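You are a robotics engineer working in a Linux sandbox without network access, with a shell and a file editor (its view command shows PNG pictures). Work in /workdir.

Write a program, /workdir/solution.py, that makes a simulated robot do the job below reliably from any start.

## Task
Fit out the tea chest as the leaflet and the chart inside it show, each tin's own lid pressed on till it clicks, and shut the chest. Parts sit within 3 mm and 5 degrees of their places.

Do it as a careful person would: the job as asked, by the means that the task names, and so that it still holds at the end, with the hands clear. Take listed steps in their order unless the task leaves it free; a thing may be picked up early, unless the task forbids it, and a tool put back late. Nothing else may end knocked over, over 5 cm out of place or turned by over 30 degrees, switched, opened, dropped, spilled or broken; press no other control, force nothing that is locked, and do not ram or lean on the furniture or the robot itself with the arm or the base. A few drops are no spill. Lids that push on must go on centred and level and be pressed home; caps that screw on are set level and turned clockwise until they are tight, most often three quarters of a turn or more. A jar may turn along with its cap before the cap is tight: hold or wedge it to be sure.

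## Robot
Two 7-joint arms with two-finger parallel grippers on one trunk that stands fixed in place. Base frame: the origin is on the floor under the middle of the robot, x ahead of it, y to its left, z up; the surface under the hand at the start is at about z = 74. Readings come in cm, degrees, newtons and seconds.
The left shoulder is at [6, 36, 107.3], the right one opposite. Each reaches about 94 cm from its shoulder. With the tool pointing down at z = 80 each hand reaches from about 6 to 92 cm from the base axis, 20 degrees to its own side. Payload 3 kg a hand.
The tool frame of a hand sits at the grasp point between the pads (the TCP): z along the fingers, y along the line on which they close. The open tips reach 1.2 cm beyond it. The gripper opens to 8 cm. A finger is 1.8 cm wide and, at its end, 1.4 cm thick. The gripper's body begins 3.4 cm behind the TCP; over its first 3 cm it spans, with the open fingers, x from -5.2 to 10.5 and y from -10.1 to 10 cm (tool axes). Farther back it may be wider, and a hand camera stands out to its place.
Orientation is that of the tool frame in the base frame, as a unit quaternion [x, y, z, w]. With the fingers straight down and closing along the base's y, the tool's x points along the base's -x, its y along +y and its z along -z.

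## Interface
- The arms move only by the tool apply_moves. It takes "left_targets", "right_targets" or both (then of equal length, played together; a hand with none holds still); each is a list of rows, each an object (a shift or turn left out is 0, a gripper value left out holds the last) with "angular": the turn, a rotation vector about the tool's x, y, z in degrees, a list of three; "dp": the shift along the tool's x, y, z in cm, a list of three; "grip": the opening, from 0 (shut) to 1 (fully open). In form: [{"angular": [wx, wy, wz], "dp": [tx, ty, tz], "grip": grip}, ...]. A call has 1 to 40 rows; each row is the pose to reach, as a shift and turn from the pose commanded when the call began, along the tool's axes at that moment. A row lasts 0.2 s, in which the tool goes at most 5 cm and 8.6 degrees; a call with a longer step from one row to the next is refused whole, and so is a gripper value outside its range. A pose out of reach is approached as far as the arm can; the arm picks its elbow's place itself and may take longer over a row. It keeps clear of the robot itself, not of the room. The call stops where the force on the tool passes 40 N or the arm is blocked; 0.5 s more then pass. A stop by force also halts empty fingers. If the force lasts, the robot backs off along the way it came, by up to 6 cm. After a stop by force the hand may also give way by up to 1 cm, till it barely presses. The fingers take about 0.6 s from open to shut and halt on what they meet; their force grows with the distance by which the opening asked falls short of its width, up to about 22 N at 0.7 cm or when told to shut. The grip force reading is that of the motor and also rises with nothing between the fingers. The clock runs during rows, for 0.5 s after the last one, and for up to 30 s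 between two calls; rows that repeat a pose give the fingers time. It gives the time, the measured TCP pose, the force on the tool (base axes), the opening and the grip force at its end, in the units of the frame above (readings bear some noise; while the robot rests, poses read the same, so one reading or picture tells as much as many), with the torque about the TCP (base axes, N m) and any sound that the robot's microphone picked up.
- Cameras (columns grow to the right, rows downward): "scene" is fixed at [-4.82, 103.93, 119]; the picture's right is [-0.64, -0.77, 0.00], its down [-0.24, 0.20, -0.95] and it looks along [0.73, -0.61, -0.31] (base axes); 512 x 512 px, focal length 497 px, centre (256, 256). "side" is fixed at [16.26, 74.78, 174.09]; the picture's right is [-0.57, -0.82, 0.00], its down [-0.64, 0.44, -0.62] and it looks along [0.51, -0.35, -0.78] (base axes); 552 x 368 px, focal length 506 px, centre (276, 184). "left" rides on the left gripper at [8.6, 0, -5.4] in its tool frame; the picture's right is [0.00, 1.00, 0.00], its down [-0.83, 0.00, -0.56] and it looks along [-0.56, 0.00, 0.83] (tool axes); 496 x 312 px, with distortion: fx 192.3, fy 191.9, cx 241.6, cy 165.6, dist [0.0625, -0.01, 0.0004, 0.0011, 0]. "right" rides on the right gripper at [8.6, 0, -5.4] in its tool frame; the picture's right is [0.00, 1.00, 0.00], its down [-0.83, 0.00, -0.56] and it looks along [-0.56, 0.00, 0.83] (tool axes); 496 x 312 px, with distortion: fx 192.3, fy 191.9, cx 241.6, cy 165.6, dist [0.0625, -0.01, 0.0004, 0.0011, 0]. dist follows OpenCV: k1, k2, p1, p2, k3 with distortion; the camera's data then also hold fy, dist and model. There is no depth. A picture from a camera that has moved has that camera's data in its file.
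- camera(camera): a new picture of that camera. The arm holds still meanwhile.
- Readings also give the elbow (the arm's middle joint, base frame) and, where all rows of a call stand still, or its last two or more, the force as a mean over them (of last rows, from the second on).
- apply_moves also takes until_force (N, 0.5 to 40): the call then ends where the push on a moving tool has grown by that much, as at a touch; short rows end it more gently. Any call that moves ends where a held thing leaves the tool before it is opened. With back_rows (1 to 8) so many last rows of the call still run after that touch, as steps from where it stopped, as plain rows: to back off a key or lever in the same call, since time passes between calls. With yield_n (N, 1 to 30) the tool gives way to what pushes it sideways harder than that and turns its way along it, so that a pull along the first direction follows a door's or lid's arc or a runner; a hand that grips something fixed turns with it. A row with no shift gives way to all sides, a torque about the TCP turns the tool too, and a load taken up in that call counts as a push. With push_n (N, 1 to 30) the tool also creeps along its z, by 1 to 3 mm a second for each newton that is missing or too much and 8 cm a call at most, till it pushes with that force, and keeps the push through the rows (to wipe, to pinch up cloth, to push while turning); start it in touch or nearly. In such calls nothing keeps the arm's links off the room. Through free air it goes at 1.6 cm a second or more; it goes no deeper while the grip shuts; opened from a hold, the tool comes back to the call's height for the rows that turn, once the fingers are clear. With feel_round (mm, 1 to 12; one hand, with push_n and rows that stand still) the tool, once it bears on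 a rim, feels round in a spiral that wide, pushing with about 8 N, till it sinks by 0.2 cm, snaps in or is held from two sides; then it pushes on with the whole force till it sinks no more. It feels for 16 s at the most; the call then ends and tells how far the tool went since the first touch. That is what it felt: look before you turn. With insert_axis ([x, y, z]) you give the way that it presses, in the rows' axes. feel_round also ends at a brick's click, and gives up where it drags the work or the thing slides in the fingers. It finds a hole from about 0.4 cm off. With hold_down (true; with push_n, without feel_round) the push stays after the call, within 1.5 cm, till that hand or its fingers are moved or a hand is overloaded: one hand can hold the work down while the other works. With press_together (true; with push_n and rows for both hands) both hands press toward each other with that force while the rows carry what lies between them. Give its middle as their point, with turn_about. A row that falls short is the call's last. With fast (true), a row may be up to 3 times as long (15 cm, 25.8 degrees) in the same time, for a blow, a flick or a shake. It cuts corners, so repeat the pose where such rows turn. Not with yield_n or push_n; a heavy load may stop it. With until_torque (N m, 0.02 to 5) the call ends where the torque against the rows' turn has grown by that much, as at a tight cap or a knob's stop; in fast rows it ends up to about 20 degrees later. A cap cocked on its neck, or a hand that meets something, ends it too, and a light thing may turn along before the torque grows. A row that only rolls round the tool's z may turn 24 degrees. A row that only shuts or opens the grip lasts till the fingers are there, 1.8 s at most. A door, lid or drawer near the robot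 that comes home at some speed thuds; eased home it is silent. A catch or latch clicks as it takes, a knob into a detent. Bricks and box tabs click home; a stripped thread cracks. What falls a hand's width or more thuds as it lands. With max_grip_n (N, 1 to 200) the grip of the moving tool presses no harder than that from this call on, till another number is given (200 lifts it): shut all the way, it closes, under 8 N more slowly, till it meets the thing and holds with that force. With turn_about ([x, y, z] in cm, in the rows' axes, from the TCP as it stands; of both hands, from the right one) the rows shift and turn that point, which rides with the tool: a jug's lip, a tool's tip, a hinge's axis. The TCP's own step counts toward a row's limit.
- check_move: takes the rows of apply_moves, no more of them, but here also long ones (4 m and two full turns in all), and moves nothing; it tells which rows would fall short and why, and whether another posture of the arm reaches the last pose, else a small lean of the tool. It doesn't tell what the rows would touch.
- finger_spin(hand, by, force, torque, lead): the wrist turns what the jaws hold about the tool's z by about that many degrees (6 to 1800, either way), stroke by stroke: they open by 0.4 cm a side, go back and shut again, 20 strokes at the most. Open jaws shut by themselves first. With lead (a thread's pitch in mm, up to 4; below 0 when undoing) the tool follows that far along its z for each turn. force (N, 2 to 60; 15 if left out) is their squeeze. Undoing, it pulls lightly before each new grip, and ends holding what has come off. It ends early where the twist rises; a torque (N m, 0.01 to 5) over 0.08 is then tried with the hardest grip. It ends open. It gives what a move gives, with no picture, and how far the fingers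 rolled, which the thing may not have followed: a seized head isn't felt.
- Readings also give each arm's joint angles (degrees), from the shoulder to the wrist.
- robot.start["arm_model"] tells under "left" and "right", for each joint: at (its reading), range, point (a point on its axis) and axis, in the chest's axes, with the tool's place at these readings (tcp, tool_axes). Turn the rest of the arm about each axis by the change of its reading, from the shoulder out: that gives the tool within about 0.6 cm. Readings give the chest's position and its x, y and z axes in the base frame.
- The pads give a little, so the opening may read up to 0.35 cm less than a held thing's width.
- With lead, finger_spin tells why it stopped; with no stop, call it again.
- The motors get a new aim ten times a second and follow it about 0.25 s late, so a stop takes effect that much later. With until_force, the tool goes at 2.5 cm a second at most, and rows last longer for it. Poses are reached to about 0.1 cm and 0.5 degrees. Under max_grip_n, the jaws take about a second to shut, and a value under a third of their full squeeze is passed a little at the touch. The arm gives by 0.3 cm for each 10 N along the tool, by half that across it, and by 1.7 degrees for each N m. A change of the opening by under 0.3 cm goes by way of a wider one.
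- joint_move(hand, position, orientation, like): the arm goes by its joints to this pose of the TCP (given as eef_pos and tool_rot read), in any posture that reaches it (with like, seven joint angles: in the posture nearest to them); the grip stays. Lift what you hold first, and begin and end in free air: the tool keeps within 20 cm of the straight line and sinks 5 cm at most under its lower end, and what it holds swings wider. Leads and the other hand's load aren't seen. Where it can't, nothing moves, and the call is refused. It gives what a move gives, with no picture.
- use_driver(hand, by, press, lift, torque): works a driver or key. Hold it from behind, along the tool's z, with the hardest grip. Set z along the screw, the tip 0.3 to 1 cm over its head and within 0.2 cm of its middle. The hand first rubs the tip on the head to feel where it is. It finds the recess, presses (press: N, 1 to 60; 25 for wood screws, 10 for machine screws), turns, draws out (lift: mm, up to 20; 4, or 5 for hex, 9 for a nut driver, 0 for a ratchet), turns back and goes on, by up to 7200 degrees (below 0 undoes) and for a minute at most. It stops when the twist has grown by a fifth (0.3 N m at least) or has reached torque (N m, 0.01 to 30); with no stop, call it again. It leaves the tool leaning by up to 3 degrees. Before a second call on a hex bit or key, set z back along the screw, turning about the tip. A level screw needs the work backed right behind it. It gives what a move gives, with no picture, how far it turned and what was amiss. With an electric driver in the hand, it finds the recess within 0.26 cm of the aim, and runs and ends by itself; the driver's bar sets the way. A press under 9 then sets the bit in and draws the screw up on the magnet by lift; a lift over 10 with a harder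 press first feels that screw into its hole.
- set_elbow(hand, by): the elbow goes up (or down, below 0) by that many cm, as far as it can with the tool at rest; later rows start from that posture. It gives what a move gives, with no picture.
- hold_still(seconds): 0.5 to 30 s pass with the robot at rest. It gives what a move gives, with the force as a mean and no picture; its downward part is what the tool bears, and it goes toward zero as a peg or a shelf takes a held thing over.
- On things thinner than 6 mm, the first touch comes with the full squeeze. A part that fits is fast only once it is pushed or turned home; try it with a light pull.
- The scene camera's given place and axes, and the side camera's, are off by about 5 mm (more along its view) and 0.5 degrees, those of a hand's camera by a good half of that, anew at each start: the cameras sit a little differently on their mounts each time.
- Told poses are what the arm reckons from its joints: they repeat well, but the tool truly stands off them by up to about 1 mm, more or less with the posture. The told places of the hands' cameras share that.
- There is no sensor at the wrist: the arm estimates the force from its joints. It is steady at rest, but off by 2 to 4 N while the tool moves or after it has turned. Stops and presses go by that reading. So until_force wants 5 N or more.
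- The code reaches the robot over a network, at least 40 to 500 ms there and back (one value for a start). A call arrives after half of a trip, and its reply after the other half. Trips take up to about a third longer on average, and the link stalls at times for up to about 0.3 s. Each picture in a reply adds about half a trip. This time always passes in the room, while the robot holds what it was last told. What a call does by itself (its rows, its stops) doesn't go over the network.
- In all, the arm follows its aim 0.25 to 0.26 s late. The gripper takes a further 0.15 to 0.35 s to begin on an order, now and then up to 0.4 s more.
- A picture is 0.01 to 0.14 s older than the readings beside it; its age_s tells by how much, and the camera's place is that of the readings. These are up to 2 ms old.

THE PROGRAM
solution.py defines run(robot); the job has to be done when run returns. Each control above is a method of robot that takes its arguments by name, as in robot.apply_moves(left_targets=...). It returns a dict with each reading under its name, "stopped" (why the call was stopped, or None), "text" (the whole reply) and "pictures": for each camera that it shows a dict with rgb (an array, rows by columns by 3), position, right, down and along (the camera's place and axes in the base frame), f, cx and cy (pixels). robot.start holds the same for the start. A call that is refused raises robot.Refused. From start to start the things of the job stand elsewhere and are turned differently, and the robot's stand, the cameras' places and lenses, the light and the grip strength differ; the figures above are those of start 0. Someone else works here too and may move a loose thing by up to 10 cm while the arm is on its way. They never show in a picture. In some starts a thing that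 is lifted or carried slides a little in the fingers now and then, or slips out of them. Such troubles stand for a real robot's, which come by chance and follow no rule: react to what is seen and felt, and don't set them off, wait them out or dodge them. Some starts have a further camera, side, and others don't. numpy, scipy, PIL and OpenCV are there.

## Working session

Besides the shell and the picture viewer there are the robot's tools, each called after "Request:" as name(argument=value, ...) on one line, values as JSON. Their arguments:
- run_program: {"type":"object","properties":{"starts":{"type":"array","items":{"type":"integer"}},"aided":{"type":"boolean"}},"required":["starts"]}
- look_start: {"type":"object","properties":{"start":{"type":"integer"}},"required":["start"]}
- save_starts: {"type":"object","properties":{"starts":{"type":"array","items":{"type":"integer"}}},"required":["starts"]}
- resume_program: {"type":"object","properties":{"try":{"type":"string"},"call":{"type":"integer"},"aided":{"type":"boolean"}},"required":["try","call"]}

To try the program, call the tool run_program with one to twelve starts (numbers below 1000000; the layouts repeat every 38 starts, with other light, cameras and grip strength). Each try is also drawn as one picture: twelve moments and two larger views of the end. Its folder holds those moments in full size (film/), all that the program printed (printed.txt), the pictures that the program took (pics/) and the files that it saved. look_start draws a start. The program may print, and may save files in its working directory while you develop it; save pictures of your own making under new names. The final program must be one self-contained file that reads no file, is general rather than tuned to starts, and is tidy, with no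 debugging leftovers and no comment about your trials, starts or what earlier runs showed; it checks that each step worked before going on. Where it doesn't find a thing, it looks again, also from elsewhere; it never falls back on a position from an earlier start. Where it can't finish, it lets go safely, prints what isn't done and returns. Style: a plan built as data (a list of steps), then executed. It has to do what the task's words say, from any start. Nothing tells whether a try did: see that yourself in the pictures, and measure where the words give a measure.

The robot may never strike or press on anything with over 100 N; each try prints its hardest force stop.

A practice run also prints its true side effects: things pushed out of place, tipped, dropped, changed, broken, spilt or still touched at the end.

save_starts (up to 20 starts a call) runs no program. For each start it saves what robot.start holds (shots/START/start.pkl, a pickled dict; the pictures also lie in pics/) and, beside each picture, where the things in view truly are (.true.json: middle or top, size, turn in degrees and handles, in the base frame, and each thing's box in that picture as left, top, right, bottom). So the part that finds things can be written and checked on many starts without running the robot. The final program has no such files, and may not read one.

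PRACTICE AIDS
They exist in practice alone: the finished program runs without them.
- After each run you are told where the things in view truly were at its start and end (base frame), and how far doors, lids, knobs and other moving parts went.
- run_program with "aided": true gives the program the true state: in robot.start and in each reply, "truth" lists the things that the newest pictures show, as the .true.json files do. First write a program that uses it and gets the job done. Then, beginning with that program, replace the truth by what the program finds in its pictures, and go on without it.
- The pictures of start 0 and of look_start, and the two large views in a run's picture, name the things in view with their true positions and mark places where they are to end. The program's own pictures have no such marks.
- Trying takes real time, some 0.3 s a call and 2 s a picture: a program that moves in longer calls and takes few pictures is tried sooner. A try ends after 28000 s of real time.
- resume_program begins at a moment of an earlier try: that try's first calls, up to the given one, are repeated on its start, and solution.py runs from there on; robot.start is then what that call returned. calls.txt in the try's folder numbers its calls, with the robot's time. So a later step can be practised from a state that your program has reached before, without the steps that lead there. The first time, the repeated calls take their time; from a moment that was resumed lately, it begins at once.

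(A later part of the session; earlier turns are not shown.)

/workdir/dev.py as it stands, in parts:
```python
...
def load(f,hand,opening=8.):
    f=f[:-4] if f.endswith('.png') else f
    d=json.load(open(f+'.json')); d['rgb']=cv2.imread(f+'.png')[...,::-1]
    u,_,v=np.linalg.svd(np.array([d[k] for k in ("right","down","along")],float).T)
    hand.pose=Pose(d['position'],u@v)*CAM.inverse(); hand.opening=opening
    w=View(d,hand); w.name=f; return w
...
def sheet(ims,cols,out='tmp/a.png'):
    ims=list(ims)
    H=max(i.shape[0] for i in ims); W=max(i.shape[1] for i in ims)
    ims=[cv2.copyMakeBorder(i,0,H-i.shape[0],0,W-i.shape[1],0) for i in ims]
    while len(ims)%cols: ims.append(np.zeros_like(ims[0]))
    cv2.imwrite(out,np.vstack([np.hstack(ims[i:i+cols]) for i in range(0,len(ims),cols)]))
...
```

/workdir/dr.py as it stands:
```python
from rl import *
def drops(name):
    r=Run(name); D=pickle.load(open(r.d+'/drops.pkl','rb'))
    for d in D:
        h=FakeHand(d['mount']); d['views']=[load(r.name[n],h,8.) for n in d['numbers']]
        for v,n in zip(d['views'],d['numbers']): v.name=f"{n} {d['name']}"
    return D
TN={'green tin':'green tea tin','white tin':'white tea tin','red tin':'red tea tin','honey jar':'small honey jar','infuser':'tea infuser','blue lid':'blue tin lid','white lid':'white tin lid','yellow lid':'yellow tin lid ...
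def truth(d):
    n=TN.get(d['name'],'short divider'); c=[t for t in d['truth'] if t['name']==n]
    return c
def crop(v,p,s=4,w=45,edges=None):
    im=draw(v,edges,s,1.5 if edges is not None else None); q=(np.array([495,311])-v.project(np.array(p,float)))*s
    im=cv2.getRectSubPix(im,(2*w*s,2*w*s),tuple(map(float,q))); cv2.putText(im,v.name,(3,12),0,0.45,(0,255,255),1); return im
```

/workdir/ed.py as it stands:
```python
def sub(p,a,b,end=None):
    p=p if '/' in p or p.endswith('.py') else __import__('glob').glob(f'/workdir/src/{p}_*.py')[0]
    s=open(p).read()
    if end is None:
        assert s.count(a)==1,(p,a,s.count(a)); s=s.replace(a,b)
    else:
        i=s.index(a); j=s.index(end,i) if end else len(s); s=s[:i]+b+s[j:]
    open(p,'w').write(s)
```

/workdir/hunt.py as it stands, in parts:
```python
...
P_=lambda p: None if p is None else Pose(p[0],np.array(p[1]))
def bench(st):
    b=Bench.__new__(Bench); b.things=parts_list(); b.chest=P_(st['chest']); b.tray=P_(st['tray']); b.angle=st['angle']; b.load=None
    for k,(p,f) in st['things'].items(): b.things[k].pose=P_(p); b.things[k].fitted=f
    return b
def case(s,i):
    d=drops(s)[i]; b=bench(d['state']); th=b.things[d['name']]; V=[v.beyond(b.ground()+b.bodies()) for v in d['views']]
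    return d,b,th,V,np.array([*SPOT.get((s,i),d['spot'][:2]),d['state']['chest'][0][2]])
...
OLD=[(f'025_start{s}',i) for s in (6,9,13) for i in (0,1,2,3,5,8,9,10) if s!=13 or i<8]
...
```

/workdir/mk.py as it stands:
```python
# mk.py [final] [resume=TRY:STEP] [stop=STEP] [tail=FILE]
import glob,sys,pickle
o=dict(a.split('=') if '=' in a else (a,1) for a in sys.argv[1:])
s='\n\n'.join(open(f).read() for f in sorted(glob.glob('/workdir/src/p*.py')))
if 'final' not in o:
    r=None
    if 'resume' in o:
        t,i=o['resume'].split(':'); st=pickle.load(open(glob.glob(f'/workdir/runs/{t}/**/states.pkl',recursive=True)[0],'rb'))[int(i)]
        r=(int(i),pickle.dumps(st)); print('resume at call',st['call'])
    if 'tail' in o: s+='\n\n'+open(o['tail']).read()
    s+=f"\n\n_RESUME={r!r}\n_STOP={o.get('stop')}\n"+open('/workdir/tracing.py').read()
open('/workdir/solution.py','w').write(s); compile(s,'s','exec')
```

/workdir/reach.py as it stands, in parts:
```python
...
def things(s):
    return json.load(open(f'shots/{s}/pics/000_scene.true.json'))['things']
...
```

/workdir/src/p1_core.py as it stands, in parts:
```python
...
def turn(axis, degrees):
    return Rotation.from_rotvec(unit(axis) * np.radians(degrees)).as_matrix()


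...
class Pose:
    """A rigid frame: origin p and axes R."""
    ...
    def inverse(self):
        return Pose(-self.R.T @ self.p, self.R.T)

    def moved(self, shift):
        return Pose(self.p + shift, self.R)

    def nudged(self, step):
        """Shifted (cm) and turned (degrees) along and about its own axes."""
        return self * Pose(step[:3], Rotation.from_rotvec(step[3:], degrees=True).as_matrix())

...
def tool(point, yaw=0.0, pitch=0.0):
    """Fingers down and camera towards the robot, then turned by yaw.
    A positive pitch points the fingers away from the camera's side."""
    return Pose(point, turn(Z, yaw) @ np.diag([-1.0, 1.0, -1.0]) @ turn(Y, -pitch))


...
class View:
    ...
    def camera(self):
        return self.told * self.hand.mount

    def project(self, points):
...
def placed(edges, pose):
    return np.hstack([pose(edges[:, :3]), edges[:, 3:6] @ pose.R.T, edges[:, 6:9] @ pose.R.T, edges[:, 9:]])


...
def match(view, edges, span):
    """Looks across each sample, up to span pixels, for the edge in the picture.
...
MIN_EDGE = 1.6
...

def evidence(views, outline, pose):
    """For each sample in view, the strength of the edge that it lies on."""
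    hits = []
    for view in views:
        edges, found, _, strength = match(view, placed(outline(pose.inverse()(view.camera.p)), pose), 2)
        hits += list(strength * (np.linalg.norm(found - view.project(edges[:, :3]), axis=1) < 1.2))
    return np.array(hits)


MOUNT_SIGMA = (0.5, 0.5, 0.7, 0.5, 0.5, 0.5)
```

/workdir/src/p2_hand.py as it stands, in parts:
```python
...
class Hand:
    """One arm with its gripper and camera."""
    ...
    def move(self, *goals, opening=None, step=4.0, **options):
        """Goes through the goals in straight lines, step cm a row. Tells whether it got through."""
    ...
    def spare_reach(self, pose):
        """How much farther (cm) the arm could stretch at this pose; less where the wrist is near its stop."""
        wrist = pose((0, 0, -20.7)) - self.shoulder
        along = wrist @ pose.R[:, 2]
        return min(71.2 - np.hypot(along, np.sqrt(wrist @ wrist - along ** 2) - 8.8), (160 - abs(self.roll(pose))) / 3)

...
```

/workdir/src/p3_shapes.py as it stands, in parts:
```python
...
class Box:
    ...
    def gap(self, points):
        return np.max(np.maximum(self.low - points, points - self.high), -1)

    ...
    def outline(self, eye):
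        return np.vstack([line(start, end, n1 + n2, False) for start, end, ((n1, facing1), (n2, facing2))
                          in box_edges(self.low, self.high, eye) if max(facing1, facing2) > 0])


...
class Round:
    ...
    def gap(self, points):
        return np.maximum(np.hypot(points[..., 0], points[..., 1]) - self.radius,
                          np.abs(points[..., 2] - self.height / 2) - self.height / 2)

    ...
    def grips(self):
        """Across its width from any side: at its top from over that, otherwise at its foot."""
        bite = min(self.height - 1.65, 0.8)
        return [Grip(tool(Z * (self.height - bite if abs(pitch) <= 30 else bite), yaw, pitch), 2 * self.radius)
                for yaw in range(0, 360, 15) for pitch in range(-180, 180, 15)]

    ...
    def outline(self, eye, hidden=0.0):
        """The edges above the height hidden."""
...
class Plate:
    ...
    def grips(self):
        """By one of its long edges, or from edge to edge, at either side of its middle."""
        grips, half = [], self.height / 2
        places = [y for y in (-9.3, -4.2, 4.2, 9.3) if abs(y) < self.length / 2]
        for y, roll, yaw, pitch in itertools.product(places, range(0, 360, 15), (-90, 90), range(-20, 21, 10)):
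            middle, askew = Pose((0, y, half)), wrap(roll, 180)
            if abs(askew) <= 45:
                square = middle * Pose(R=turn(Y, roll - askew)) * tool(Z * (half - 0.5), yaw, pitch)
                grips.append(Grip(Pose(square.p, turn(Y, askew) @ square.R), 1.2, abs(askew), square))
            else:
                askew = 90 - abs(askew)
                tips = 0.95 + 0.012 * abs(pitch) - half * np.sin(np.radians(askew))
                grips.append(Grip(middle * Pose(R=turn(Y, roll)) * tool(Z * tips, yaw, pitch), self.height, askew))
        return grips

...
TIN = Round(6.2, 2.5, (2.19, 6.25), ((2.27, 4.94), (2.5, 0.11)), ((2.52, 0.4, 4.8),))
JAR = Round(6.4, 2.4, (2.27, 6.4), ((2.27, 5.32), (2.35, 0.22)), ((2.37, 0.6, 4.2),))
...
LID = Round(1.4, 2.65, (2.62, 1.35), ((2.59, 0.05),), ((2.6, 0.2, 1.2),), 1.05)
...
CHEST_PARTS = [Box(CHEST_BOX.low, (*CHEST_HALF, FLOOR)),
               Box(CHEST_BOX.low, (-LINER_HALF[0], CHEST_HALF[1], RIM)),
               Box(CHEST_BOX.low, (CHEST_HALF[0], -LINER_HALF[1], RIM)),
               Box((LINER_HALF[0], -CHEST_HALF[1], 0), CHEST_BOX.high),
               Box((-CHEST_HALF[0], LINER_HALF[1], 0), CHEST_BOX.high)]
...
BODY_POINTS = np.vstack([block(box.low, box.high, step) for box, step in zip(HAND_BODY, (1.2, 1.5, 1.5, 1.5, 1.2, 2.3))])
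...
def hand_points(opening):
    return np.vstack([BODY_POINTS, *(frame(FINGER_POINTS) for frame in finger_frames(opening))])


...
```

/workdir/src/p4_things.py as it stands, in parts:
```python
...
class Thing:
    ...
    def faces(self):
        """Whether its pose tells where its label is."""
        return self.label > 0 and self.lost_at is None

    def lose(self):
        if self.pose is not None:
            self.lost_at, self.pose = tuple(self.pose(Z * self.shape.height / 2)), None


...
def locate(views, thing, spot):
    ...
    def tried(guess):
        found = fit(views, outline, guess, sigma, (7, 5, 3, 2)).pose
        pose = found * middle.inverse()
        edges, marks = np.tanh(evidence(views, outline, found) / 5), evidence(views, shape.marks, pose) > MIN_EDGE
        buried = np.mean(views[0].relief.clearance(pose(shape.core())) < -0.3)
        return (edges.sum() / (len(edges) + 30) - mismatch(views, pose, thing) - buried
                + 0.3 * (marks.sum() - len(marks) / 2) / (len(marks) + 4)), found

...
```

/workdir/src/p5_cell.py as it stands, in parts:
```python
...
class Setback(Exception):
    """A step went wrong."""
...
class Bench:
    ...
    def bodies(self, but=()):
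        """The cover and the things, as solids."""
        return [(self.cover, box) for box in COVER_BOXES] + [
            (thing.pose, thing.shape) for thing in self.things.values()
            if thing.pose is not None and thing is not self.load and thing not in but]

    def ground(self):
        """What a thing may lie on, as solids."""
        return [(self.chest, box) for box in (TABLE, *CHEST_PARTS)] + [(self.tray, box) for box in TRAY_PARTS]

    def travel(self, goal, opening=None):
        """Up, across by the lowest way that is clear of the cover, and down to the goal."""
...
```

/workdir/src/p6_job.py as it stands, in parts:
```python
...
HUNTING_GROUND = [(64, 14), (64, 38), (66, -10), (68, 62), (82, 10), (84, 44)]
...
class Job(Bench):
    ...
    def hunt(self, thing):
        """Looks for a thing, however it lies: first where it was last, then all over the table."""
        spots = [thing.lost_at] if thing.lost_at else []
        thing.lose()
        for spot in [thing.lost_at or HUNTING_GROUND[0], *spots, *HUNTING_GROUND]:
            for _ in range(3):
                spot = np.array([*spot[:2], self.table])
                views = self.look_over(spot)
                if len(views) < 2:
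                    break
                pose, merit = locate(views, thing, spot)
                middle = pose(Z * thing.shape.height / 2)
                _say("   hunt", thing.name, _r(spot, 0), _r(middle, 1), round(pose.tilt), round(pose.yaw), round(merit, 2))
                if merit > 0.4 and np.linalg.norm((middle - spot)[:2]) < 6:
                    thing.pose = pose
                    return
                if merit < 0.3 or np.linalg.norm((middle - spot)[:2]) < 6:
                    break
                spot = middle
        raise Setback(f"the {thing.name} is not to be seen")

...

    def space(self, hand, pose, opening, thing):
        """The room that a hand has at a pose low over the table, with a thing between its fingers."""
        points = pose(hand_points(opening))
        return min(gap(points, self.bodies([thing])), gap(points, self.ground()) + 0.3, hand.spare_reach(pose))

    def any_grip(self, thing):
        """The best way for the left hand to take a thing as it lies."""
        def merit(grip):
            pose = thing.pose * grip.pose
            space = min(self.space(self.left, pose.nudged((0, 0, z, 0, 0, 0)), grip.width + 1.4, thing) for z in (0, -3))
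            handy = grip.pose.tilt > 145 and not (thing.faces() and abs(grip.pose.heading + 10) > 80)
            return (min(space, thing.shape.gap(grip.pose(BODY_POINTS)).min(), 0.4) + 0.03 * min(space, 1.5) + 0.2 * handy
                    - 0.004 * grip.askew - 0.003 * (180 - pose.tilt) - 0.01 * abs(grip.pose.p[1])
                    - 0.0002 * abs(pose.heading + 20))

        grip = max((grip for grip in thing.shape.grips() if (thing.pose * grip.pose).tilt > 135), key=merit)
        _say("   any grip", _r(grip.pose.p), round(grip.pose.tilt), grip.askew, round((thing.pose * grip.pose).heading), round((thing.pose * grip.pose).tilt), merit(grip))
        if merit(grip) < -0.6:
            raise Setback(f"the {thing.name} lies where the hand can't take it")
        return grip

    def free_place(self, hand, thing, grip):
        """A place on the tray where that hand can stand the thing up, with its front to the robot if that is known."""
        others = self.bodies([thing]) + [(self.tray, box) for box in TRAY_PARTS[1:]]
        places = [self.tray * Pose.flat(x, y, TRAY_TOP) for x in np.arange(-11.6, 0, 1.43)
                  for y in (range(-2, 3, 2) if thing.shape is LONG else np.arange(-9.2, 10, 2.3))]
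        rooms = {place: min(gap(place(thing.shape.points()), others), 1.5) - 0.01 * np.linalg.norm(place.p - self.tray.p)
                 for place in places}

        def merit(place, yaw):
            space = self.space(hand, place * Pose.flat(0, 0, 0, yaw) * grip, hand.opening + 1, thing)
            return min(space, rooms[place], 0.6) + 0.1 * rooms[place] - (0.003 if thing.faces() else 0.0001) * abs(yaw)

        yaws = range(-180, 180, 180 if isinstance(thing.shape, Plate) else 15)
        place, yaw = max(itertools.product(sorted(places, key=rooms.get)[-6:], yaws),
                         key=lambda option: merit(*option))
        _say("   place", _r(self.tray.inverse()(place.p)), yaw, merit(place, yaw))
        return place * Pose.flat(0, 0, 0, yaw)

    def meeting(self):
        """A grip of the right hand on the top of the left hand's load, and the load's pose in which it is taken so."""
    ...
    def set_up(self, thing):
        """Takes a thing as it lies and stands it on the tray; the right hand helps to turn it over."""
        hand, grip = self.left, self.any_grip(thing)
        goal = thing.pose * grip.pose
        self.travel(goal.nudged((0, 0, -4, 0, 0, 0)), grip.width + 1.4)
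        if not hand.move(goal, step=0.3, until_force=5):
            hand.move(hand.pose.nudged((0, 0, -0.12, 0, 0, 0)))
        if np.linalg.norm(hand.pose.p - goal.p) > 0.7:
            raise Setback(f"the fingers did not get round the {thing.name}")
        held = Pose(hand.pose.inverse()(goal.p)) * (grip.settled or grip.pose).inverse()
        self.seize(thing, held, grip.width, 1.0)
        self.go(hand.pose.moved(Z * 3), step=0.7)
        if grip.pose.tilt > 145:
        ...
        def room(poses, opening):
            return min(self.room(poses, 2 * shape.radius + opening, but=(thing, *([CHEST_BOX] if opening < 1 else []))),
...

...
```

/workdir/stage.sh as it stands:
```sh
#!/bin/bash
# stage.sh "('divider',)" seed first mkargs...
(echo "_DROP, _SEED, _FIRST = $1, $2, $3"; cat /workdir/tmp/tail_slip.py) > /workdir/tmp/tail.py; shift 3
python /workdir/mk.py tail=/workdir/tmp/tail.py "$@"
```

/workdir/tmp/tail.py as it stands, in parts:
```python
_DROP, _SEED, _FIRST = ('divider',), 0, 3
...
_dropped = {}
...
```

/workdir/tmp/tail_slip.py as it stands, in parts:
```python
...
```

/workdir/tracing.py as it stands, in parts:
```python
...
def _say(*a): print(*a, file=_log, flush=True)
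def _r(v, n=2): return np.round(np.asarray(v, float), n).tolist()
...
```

```bash
cd /workdir; cp -r src tmp/src_v6; python - <<'E'
from ed import sub
sub('p6','''    def space(self, hand, pose, opening, thing):''','''    def space(self, hand, pose, opening, thing):
        """The room that a hand has at a pose low over the table, with a thing between its fingers."""
        points = pose(hand_points(opening))
        return min(gap(points, self.bodies([thing])), gap(points + Z * 0.35, self.ground()), hand.spare_reach(pose))

    def any_grip(self, thing):
        """The best way for the left hand to take a thing as it lies, or None if there is no room for any."""
        options = []
        for grip in thing.shape.grips():
            pose = thing.pose * grip.pose
            if pose.tilt < 135:
                continue
            space = min(self.space(self.left, pose.nudged((0, 0, z, 0, 0, 0)), grip.width + 1.4, thing) for z in (0, -3))
            least = min(space, thing.shape.gap(grip.pose(BODY_POINTS)).min(), 0.4)
            handy = grip.pose.tilt > 145 and not (thing.faces() and abs(grip.pose.heading + 10) > 80)
            if least > 0:
                options.append((least + 0.03 * min(space, 1.5) + 0.2 * handy - 0.004 * grip.askew
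                                - 0.003 * (180 - pose.tilt) - 0.01 * abs(grip.pose.p[1])
                                - 0.0002 * abs(pose.heading + 20), grip))
        merit, grip = max(options, key=lambda option: option[0], default=(0, None))
        if grip: _say("   any grip", _r(grip.pose.p), round(grip.pose.tilt), grip.askew, round((thing.pose * grip.pose).heading), round((thing.pose * grip.pose).tilt), merit)
        return grip

    def drag(self, thing):
        """The shut fingertips draw a thing into more room."""
        hand, points = self.left, thing.pose(thing.shape.points())
        walls = self.bodies([thing]) + [(self.chest, box) for box in CHEST_PARTS[1:]]
        top = Pose((*points.mean(0)[:2], points[:, 2].max() + 1.2))
        start = max((top * tool(Z * 0, yaw, pitch) for yaw in range(-90, 91, 15) for pitch in (0, 10, 20)),
                    key=lambda pose: min(self.space(hand, pose, 0, thing), 1.5) + 0.01 * pose.tilt)
        way = max((turn(Z, yaw) @ X * length for yaw in range(0, 360, 30) for length in (1, 2, 4)),
                  key=lambda way: min(gap(points + way, walls), 2 * gap(points + way / 2, walls),
                                      self.space(hand, start.moved(way), 0, thing) + 1))
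        _say("   note drag", _r(way), start.heading, start.tilt)
        self.travel(start.moved(Z * 2), 0)
        if not hand.move(start.moved(Z * -3), step=0.3, until_force=5):
            hand.move(hand.pose.moved(way), step=0.3, push_n=6)
            thing.pose = thing.pose.moved(way)

''','    def free_place')
sub('p6','''        goal = thing.pose * grip.pose
''','''        if grip is None:
            self.drag(thing)
            raise Setback(f"the {thing.name} lay where the hand had no room to take it")
        goal = thing.pose * grip.pose
''')
sub('p3','''        places = [y for y in (-9.3, -4.2, 4.2, 9.3) if abs(y) < self.length / 2]''','''        places = [y for y in (-9.3, -7.5, -4.2, -3.2, 3.2, 4.2, 7.5, 9.3) if abs(y) < self.length / 2]''')
E
cat > t26.py <<'E'
from hunt import *
import dev
dev._say=print; dev._r=lambda v,n=2: np.round(np.asarray(v,float),n).tolist()
def hand(side):
    h=Hand.__new__(Hand); h.side=side; h.shoulder=np.array([6,36 if side=='left' else -36,107.3]); h.opening=8; return h
def check(s,i,stored=False):
    d=drops(s)[i]; b=bench(d['state']); b.__class__=Job; th=b.things[d['name']]; b.left,b.right=hand('left'),hand('right')
    th.pose=P_(d['found'][:2] if stored else pickle.load(open(f'tmp/loc_{s}_{i}.pkl','rb'))); th.lost_at=(1,1,1)
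    print('##',s,i,th.name,th.pose(Z*th.shape.height/2).round(1),round(th.pose.tilt)); t=time.process_time()
    try:
        g=b.any_grip(th)
        if g is None:
            b.travel=lambda *a: None; b.left.move=lambda *a,**k: True; b.drag(th); return
        b.load=th; b.in_hand=(g.settled or g.pose).inverse(); b.left.opening=b.right.opening=g.width
        if g.pose.tilt<=145: b.meeting()
    except Setback as e: print('   !!!',e)
    print('   t',round(time.process_time()-t,1))
if __name__=='__main__':
    for c in eval(sys.argv[1]): check(*c)
E
cat dev.py; OMP_NUM_THREADS=1 python t26.py "[('026_start6',0)]+[('026_start37',i) for i in range(7)]+OLD" | paste -s | sed 's/##/\n/g; s/\t/ /g; s/  */ /g' | cut -c1-210
```

```text
import json, glob, cv2, numpy as np, os, sys
from scipy.spatial.transform import Rotation
def build(parts=None):
    fs=parts or sorted(glob.glob('/workdir/src/p*.py'))
    return '\n\n'.join(open(f).read() for f in fs)
exec(build())
CAM=Pose((8.6,0,-5.4),np.array([[0,1,0],[-.8277,0,-.5612],[-.5612,0,.8277]]).T)
u,_,v=np.linalg.svd(CAM.R); CAM.R=u@v
class FakeHand:
    def __init__(s,m=None): s.mount=Pose().nudged(np.zeros(6) if m is None else np.array(m,float)); s.opening=8.
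def load(f,hand,opening=8.):
    f=f[:-4] if f.endswith('.png') else f
    d=json.load(open(f+'.json')); d['rgb']=cv2.imread(f+'.png')[...,::-1]
    u,_,v=np.linalg.svd(np.array([d[k] for k in ("right","down","along")],float).T)
    hand.pose=Pose(d['position'],u@v)*CAM.inverse(); hand.opening=opening
    w=View(d,hand); w.name=f; return w
def draw(view,edges=None,s=3,span=None,image=None,pts=None,gamma=0.7,mask=False):
    im=cv2.resize(view.rgb[...,::-1],None,fx=s,fy=s,interpolation=cv2.INTER_CUBIC).clip(0,255)
    im=(255*(im/255.)**gamma).astype('uint8').copy()
    if mask: im[cv2.resize(view.free,None,fx=s,fy=s,interpolation=cv2.INTER_NEAREST)==0,2]=200
    def dot(p,c): cv2.circle(im,tuple(int(round(16*((a+.5)*s-.5))) for a in p),14,c,-1,cv2.LINE_AA,4)
    if edges is not None and len(edges):
        if span:
            e,found,ac,ok=match(view,edges,span); ok=ok>MIN_EDGE
            at=view.project(e[:,:3])
            for p,q,k in zip(at,found,ok): dot(p,(0,255,0) if k and np.linalg.norm(p-q)<1 else (0,0,255))
        else:
            for p in view.project(edges[:,:3]): dot(p,(0,255,0))
    if pts is not None:
        for p in view.project(np.array(pts)).reshape(-1,2): dot(p,(255,255,0))
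    im=cv2.rotate(im,cv2.ROTATE_180)
    cv2.putText(im,view.name.split('/')[-1],(5,16),0,0.5,(0,255,255),1)
    return im
def sheet(ims,cols,out='tmp/a.png'):
    ims=list(ims)
    H=max(i.shape[0] for i in ims); W=max(i.shape[1] for i in ims)
    ims=[cv2.copyMakeBorder(i,0,H-i.shape[0],0,W-i.shape[1],0) for i in ims]
    while len(ims)%cols: ims.append(np.zeros_like(ims[0]))
    cv2.imwrite(out,np.vstack([np.hstack(ims[i:i+cols]) for i in range(0,len(ims),cols)]))
def rect(view,o,u,v,ur,vr,ppc,step=1):
    import camlib
    a=np.arange(ur[0],ur[1],1/ppc); b=np.arange(vr[0],vr[1],1/ppc)
    P=np.array(o,float)+a[None,:,None]*np.array(u,float)+b[:,None,None]*np.array(v,float)
    m=view.project(P).astype('float32')
    return camlib.grid(cv2.remap(view.rgb[...,::-1].copy(),m,None,cv2.INTER_CUBIC).clip(0,255).astype('uint8'),ur,vr,ppc,step)

 026_start6 0 long divider [70.9 -8.2 76.4] 87 any grip [-0.95, -3.2, 2.0] 90 0.0 -90 177 0.054176275811938096 meeting 1.15 [0.0, 4.2, 3.5] 170.00000000000003 [(-10, 135), (0, 135)] t 3.0 
 026_start37 0 long divider [75.3 30.6 77.6] 90 any grip [-1.07, 3.2, 2.0] 90 0.0 -90 179 0.36625485250629725 meeting 1.080773506523243 [0.0, -4.2, 3.5] 180.0 [(-180, 135), (10, 135)] t 3.3 
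 026_start37 1 second short divider [68.6 4.9 76.2] 113 any grip [-1.07, -4.2, 2.0] 90 0.0 -95 155 0.2822345418101485 meeting 1.1370375969557855 [0.0, 4.2, 3.5] 170.00000000000003 [(-10, 136), (10, 136)] t 1.7 
 026_start37 2 second short divider [68.6 4.9 76. ] 116 any grip [-1.19, -4.2, 2.0] 90 0.0 -92 148 0.258419723382762 meeting 0.7763891543257255 [0.0, 4.2, 3.5] 160.0 [(-8, 132), (8, 132)] t 1.7 
 026_start37 3 second short divider [68.6 4.9 76.1] 115 any grip [-1.07, -4.2, 2.0] 90 0.0 -95 153 0.2774398201034415 meeting 1.1370375969557855 [0.0, 4.2, 3.5] 170.00000000000003 [(-10, 136), (10, 136)] t 1.7 
 026_start37 4 third short divider [75.5 28.5 81.2] 4 any grip [0.0, -3.2, 3.5] 180 0.0 -13 176 0.6002906828284383 t 1.5 
 026_start37 5 third short divider [76.3 28.4 81.2] 3 any grip [0.0, 3.2, 3.5] 180 0.0 -12 177 0.6019520927935597 t 1.4 
 026_start37 6 third short divider [75.6 28.5 81.1] 3 any grip [0.0, -3.2, 3.5] 180 0.0 -13 177 0.6012418368541256 t 1.4 
 025_start6 0 first short divider [69.6 22.7 79.4] 27 any grip [0.0, -3.2, 3.5] 160 0.0 12 169 0.5721310321173761 t 1.2 
 025_start6 1 second short divider [65.9 -0.9 76.4] 91 any grip [0.95, 3.2, 2.0] 90 0.0 -90 179 0.36468238899033967 meeting 1.15 [0.0, -4.2, 3.5] 170.00000000000003 [(-10, 135), (0, 135)] t 1.6 
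 025_start6 2 long divider [69.9 0.7 76.3] 53 any grip [0.0, 7.5, 3.5] 149 30.0 -86 155 0.35058160202932936 t 2.9 
 025_start6 3 green tin [66.4 31.3 78. ] 1 any grip [0.0, 0.0, 5.4] 180 0 15 179 0.6353178032725941 t 0.8 
 025_start6 5 honey jar [71.1 47.7 78. ] 0 any grip [0.0, 0.0, 5.6] 180 0 -15 180 0.6212812909225554 t 0.8 
 025_start6 8 blue lid [ 56.8 -17.5 75.5] 1 any grip [0.0, 0.0, 1.65] 180 0 -15 179 0.6182394122616127 t 0.8 
 025_start6 9 white lid [56.8 13.9 74.4] 176 any grip [-0.0, -0.0, -0.25] 0 0 -30 176 0.35022750799161223 meeting 1.1455771365940044 [0.0, 0.0, 1.65] 180.0 [(-45, 90), (-15, 90)] t 1.3 
 025_start6 10 yellow lid [48.2 1. 75.5] 1 any grip [0.0, 0.0, 1.65] 180 0 -15 179 0.618397645124359 t 0.7 
 025_start9 0 first short divider [64.3 -7.4 76.4] 90 note drag [-0.87, -0.5, 0.0] -89.99999999999999 180.0 
 025_start9 1 second short divider [74.6 8.5 74.9] 98 note drag [4.0, 0.0, 0.0] -89.99999999999999 180.0 
 025_start9 2 long divider [76.4 -4. 76. ] 113 any grip [-0.65, 4.2, 1.83] 76 15.0 -80 163 0.2471407767706238 meeting 2.1540072347713703 [0.0, -4.2, 3.5] 170.00000000000003 [(-175, 126), (18, 126)] t 2.8 
 025_start9 3 green tin [70.9 45.5 77.9] 11 any grip [0.0, 0.0, 5.4] 150 0 -76 159 0.543003147354418 t 0.7 
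 025_start9 5 honey jar [70.4 31.6 77.4] 88 note drag [2.0, 0.0, 0.0] -89.99999999999999 180.0 
 025_start9 8 blue lid [62.4 15.4 74.6] 180 any grip [-0.0, -0.0, -0.25] 0 0 -15 180 0.41886984745020844 meeting 1.1455771365940044 [0.0, 0.0, 1.65] 180.0 [(-45, 90), (-15, 90)] t 1.1 
 025_start9 9 white lid [55.6 34.2 74.7] 3 any grip [0.0, 0.0, 1.65] 180 0 -15 177 0.6081927463133622 t 0.7 
 025_start9 10 yellow lid [65.4 16.8 75.5] 19 any grip [0.0, 0.0, 1.65] 150 0 17 169 0.5927706436400954 t 0.6 
 025_start13 0 first short divider [64.7 -9.8 76.2] 116 any grip [0.0, -3.2, 0.5] 45 45.0 -91 161 0.0609722830579789 meeting 4.499999999999998 [0.0, 3.2, 3.5] 180.0 [(0, 90), (0, 90)] t 1.5 
 025_start13 1 second short divider [64.3 -1.9 76.3] 74 any grip [0.53, 3.2, 2.14] 105 15.0 -82 175 0.3001948245532973 meeting 0.3791202003232774 [0.0, -4.2, 3.5] 160.0 [(-32, 128), (-162, 128)] t 1.4 
 025_start13 2 long divider [70.4 -7.9 76.8] 0 any grip [0.0, 3.2, 3.5] 180 0.0 -90 180 0.5934980797737529 t 2.2 
 025_start13 3 green tin [72.2 48.1 78.1] 179 any grip [0.0, 0.0, 0.8] 0 0 -15 179 0.44145109890087597 meeting 2.2 [0.0, 0.0, 5.4] 180.0 [(0, 90), (-15, 90)] t 1.3 
 025_start13 5 honey jar [73.7 35.6 77.4] 88 note drag [-2.0, -3.46, 0.0] -29.999999999999996 180.0
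```

```bash
cd /workdir; head -1 tmp/tail.py; cat > t27.py <<'E'
from hunt import *
ims=[]
for s,i in [('025_start9',9),('025_start6',9),('025_start9',8),('025_start6',8),('025_start9',10)]:
    d,b,th,V,spot=case(s,i); P=P_(pickle.load(open(f'tmp/loc_{s}_{i}.pkl','rb')))
    print(s,i,P.tilt,[(t['centre'],t['tilt']) for t in truth(d)] if 'truth' in d else '')
    for v in V[:4]: ims.append(crop(v,P(Z*.7),4,32))
    for flip in (0,180):
        Q=P*Pose(Z*.7)*Pose(R=turn(Y,flip))*Pose(-Z*.7)
        m=evidence(V,LID.marks,Q); print('  ',round(Q.tilt),len(m),(m>MIN_EDGE).sum(),np.round(np.percentile(m,[25,50,75]),1) if len(m) else '')
sheet(ims,4)
E
python t27.py
```

```text
_DROP, _SEED, _FIRST = ('divider',), 0, 3
025_start9 9 2.9312458593982065 []
   3 0 0 
   177 44 15 [ 0.   0.  15.7]
025_start6 9 176.10221643327458 []
   176 60 38 [ 0.  13.8 19.5]
   4 0 0 
025_start9 8 179.53739583125238 []
   180 49 48 [12.2 13.8 15.3]
   0 0 0 
025_start6 8 0.5481278628144286 []
   1 0 0 
   179 60 0 [0. 0. 0.]
025_start9 10 18.999005204358802 [([65.3, 16.8, 75.5], 20)]
   19 0 0 
   161 59 11 [0.  0.  1.1]
```

View /workdir/tmp/a.png

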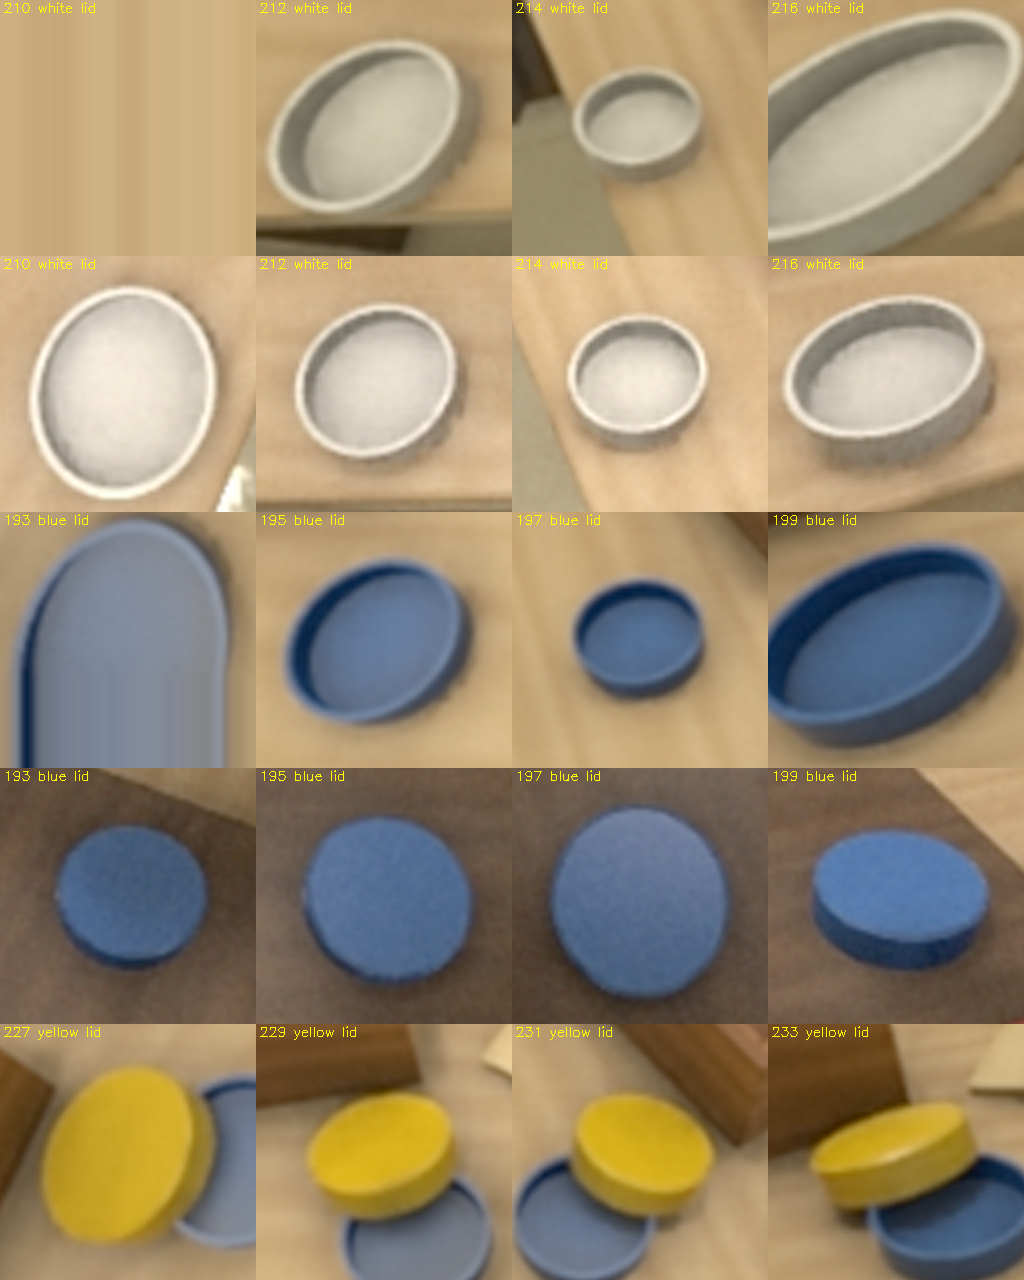

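```bash
cd /workdir; cat > t27.py <<'E'
from hunt import *
def ev(views, outline, pose, slack):
    hits = []
    for view in views:
        edges, found, _, strength = match(view, placed(outline(pose.inverse()(view.camera.p)), pose), int(slack)+1)
        hits += list(strength * (np.linalg.norm(found - view.project(edges[:, :3]), axis=1) < slack))
    return np.array(hits)
for s,i in [('026_start6',0)]+[('026_start37',i) for i in range(7)]+OLD:
    d,b,th,V,spot=case(s,i); P=P_(pickle.load(open(f'tmp/loc_{s}_{i}.pkl','rb'))); h=th.shape.height/2
    if th.shape in (TIN,JAR): continue
    o=[]
    for slack,f in ((1.2,lambda m:m>MIN_EDGE),(2.5,lambda m:m>MIN_EDGE),(2.5,lambda m:np.tanh(m/4)),(3.5,lambda m:np.tanh(m/4))):
        r=[]
        for flip in (0,180):
            Q=P*Pose(Z*h)*Pose(R=turn(Y,flip))*Pose(-Z*h); m=f(ev(V,th.shape.marks,Q,slack)); r.append((m.sum()-len(m)/2)/(len(m)+4))
        o.append(f"{r[0]-r[1]:5.2f}")
    print(s,i,d['name'][:12],round(P.tilt),*o)
E
python t27.py
```

```text
026_start6 0 long divider 87  0.66  0.83  0.77  0.73
026_start37 0 long divider 90  0.68  0.75  0.75  0.77
026_start37 1 second short 113  0.64  0.64  0.60  0.57
026_start37 2 second short 116  0.71  0.67  0.61  0.59
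026_start37 3 second short 115  0.69  0.57  0.55  0.54
026_start37 4 third short  4  0.28  0.33  0.29  0.29
026_start37 5 third short  3  0.15  0.15  0.19  0.19
026_start37 6 third short  3  0.55  0.55  0.40  0.26
025_start6 0 first short  27  0.00  0.00  0.00  0.00
025_start6 1 second short 91  0.47  0.65  0.67  0.66
025_start6 2 long divider 53  0.57  0.69  0.67  0.64
025_start6 8 blue lid 1  0.47  0.38  0.33  0.10
025_start6 9 white lid 176  0.12  0.45  0.45  0.46
025_start6 10 yellow lid 1  0.47  0.47  0.42  0.29
025_start9 0 first short  90  0.32  0.32  0.40  0.40
025_start9 1 second short 98  0.78  0.78  0.72  0.70
025_start9 2 long divider 113  0.58  0.78  0.79  0.79
025_start9 8 blue lid 180  0.44  0.46  0.46  0.46
025_start9 9 white lid 3  0.15 -0.33 -0.33 -0.46
025_start9 10 yellow lid 19  0.29  0.06  0.17  0.15
025_start13 0 first short  116  0.42  0.37  0.33  0.32
025_start13 1 second short 74  0.71  0.86  0.80  0.79
025_start13 2 long divider 0  0.17  0.31  0.27  0.29
```

```bash
cd /workdir; python - <<'E'
from ed import sub
sub('p1','''def evidence(views, outline, pose):''','''def evidence(views, outline, pose, slack):
    """For each sample in view, how clear an edge (0 to 1) lies within slack pixels of it."""
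    hits = []
    for view in views:
        edges, found, _, strength = match(view, placed(outline(pose.inverse()(view.camera.p)), pose), int(slack) + 1)
        hits += list(strength * (np.linalg.norm(found - view.project(edges[:, :3]), axis=1) < slack))
    return np.tanh(np.array(hits) / 5)


''','MOUNT_SIGMA = (')
sub('p4','''        edges, marks = np.tanh(evidence(views, outline, found) / 5), evidence(views, shape.marks, pose) > MIN_EDGE
''','''        edges, marks = evidence(views, outline, found, 1.2), evidence(views, shape.marks, pose, 2.5)
''')
sub('p6','''                if merit > 0.4 and np.linalg.norm((middle - spot)[:2]) < 6:
                    thing.pose = pose
                    return
                if merit < 0.3 or np.linalg.norm((middle - spot)[:2]) < 6:
                    break
''','''                close = np.linalg.norm((middle - spot)[:2]) < 6
                if close and merit > enough:
                    thing.pose = pose
                    return
                if close or merit < enough - 0.1:
                    break
''')
sub('p6','''        spots = [thing.lost_at] if thing.lost_at else []
        thing.lose()
        for spot in [thing.lost_at or HUNTING_GROUND[0], *spots, *HUNTING_GROUND]:
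''','''        spots, enough = [thing.lost_at], 0.45 if isinstance(thing.shape, Plate) else 0.28
        thing.lose()
        for spot in filter(None, dict.fromkeys([thing.lost_at, *spots, *HUNTING_GROUND])):
''')
E
./stage.sh "('divider',)" 0 3 stop=8
```

```text
(no output)
```

Request:
run_program(starts=[6,9])

```text
start 6: the program ran to its end; ended at 461 s after 181 calls; force stops 0; side effects: none; picture: runs/027_start6/film.png
truly, at the start (base frame, cm): tea chest middle [69.8, 28.7, 76.7], turned -79.0 degrees; long divider middle [87.5, -4.5, 76.9], turned -90.0 degrees; short divider middle [82.5, 3.0, 76.9], turned -90.0 degrees; short divider middle [82.5, -12.0, 76.9], turned -90.0 degrees; short divider middle [77.5, -4.5, 76.9], turned -90.0 degrees; green tea tin middle [73.0, 49.4, 78.0], turned -104.0 degrees; red tea tin middle [64.0, 66.6, 78.0], turned -90.0 degrees; yellow tea tin middle [82.0, 58.0, 78.0], turned -76.0 degrees; blue tea tin middle [64.0, 49.4, 78.0], turned -104.0 degrees; white tea tin middle [73.0, 66.6, 78.0], turned -90.0 degrees; purple tea tin middle [64.0, 58.0, 78.0], turned -76.0 degrees; tea infuser middle [82.0, 66.6, 78.2], turned 180.0 degrees; small honey jar middle [73.0, 58.0, 78.1], turned -90.0 degrees; green tin lid middle [70.8, -4.5, 75.6], turned 180.0 degrees; red tin lid middle [62.2, -13.7, 75.6], turned 180.0 degrees; yellow tin lid middle [62.2, 4.7, 75.6], turned 180.0 degrees
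truly, at the end (base frame, cm): tea chest middle [69.8, 28.7, 76.7], turned -79.0 degrees; long divider middle [79.4, -2.5, 74.3], turned -93.0 degrees; short divider middle [68.5, -0.9, 76.9], turned -90.0 degrees; short divider middle [68.4, -15.9, 76.9], turned -90.0 degrees; short divider middle [63.4, -8.3, 76.9], turned -90.0 degrees; green tea tin middle [73.0, 49.4, 78.0], turned -104.0 degrees; red tea tin middle [64.0, 66.6, 78.0], turned -90.0 degrees; yellow tea tin middle [82.0, 58.0, 78.0], turned -76.0 degrees; blue tea tin middle [64.0, 49.4, 78.0], turned -104.0 degrees; white tea tin middle [73.0, 66.6, 78.0], turned -90.0 degrees; purple tea tin middle [64.0, 58.0, 78.0], turned -76.0 degrees; tea infuser middle [82.0, 66.6, 78.2], turned 180.0 degrees; small honey jar middle [73.0, 58.0, 78.1], turned -90.0 degrees; green tin lid middle [56.7, -8.3, 75.6], turned 180.0 degrees; red tin lid middle [48.1, -17.4, 75.6], turned 180.0 degrees; yellow tin lid middle [48.2, 1.0, 75.6], turned 180.0 degrees
Trying to fit the long divider: the long divider has left the hand.
Trying to fit the long divider: the long divider lay where the hand had no room to take it.
Trying to fit the long divider: the long divider lay where the hand had no room to take it.
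Trying to fit the long divider: the long divider lay where the hand had no room to take it.
Trying to fit the long divider: the long divider lay where the hand had no room to take it.
Not done: fit the long divider; fit the second short divider; fit the third short divider; fit the first short divider; push the tray back; fill cell 1 of the back row; fill cell 2 of the back row; fill cell 3 of the back row; fill cell 4 of the back row; fill cell 1 of the front row; fill cell 2 of the front row; fill cell 3 of the front row; fill cell 4 of the front row; press the green lid on; press the red lid on; press the yellow lid on; press the blue lid on; press the white lid on; press the purple lid on; shut the chest
Trying to wind up: the tray is not where it should be.

start 9: the program ran to its end; ended at 1324 s after 440 calls; force stops 0; side effects: none; picture: runs/027_start9/film.png
truly, at the start (base frame, cm): tea chest middle [73.5, 29.9, 76.7], turned -79.0 degrees; long divider middle [87.8, -3.9, 76.9], turned -91.0 degrees; short divider middle [82.8, 3.7, 76.9], turned -91.0 degrees; short divider middle [82.7, -11.3, 76.9], turned -91.0 degrees; short divider middle [77.8, -3.7, 76.9], turned -91.0 degrees; green tea tin middle [72.7, 50.7, 78.0], turned -106.0 degrees; red tea tin middle [64.2, 68.1, 78.0], turned -92.0 degrees; yellow tea tin middle [81.9, 59.0, 78.0], turned -78.0 degrees; blue tea tin middle [63.7, 50.9, 78.0], turned -106.0 degrees; white tea tin middle [73.1, 67.9, 78.0], turned -92.0 degrees; purple tea tin middle [63.9, 59.5, 78.0], turned -78.0 degrees; tea infuser middle [82.1, 67.6, 78.2], turned 178.0 degrees; small honey jar middle [72.9, 59.3, 78.1], turned -92.0 degrees; green tin lid middle [71.1, -3.7, 75.6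], turned 179.0 degrees; red tin lid middle [62.4, -12.8, 75.6], turned 179.0 degrees; yellow tin lid middle [62.6, 5.6, 75.6], turned 179.0 degrees
truly, at the end (base frame, cm): tea chest middle [73.7, 30.0, 76.7], turned -79.0 degrees; long divider middle [73.8, 30.0, 77.0], turned -79.0 degrees; short divider middle [74.8, 12.8, 74.3], turned 0.0 degrees; short divider middle [82.8, -11.3, 76.9], turned -90.0 degrees; short divider middle [77.8, -3.7, 76.9], turned -90.0 degrees; green tea tin middle [72.7, 50.7, 78.0], turned -106.0 degrees; red tea tin middle [64.2, 68.1, 78.0], turned -92.0 degrees; yellow tea tin middle [81.9, 59.0, 78.0], turned -78.0 degrees; blue tea tin middle [63.7, 50.9, 78.0], turned -106.0 degrees; white tea tin middle [73.1, 67.9, 78.0], turned -92.0 degrees; purple tea tin middle [63.9, 59.5, 78.0], turned -78.0 degrees; tea infuser middle [82.1, 67.6, 78.2], turned 178.0 degrees; small honey jar middle [72.9, 59.3, 78.1], turned -92.0 degrees; green tin lid middle [71.2, -3.7, 75.6], turned 180.0 degrees; red tin lid middle [62.5, -12.8, 75.6], turned 179.0 degrees; yellow tin lid middle [62.6, 5.6, 75.6], turned 180.0 degrees
Trying to fit the long divider: the long divider has left the hand.
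Trying to fit the long divider: the right hand missed the long divider.
Trying to fit the long divider: the fingers missed the long divider.
Trying to fit the second short divider: the second short divider has left the hand.
Trying to fit the second short divider: the right hand has no room to take the second short divider.
Trying to fit the second short divider: the right hand has no room to take the second short divider.
Trying to fit the second short divider: the fingers missed the second short divider.
Trying to fit the second short divider: the fingers missed the second short divider.
Not done: fit the second short divider; fit the third short divider; fit the first short divider; push the tray back; fill cell 1 of the back row; fill cell 2 of the back row; fill cell 3 of the back row; fill cell 4 of the back row; fill cell 1 of the front row; fill cell 2 of the front row; fill cell 3 of the front row; fill cell 4 of the front row; press the green lid on; press the red lid on; press the yellow lid on; press the blue lid on; press the white lid on; press the purple lid on; shut the chest
```

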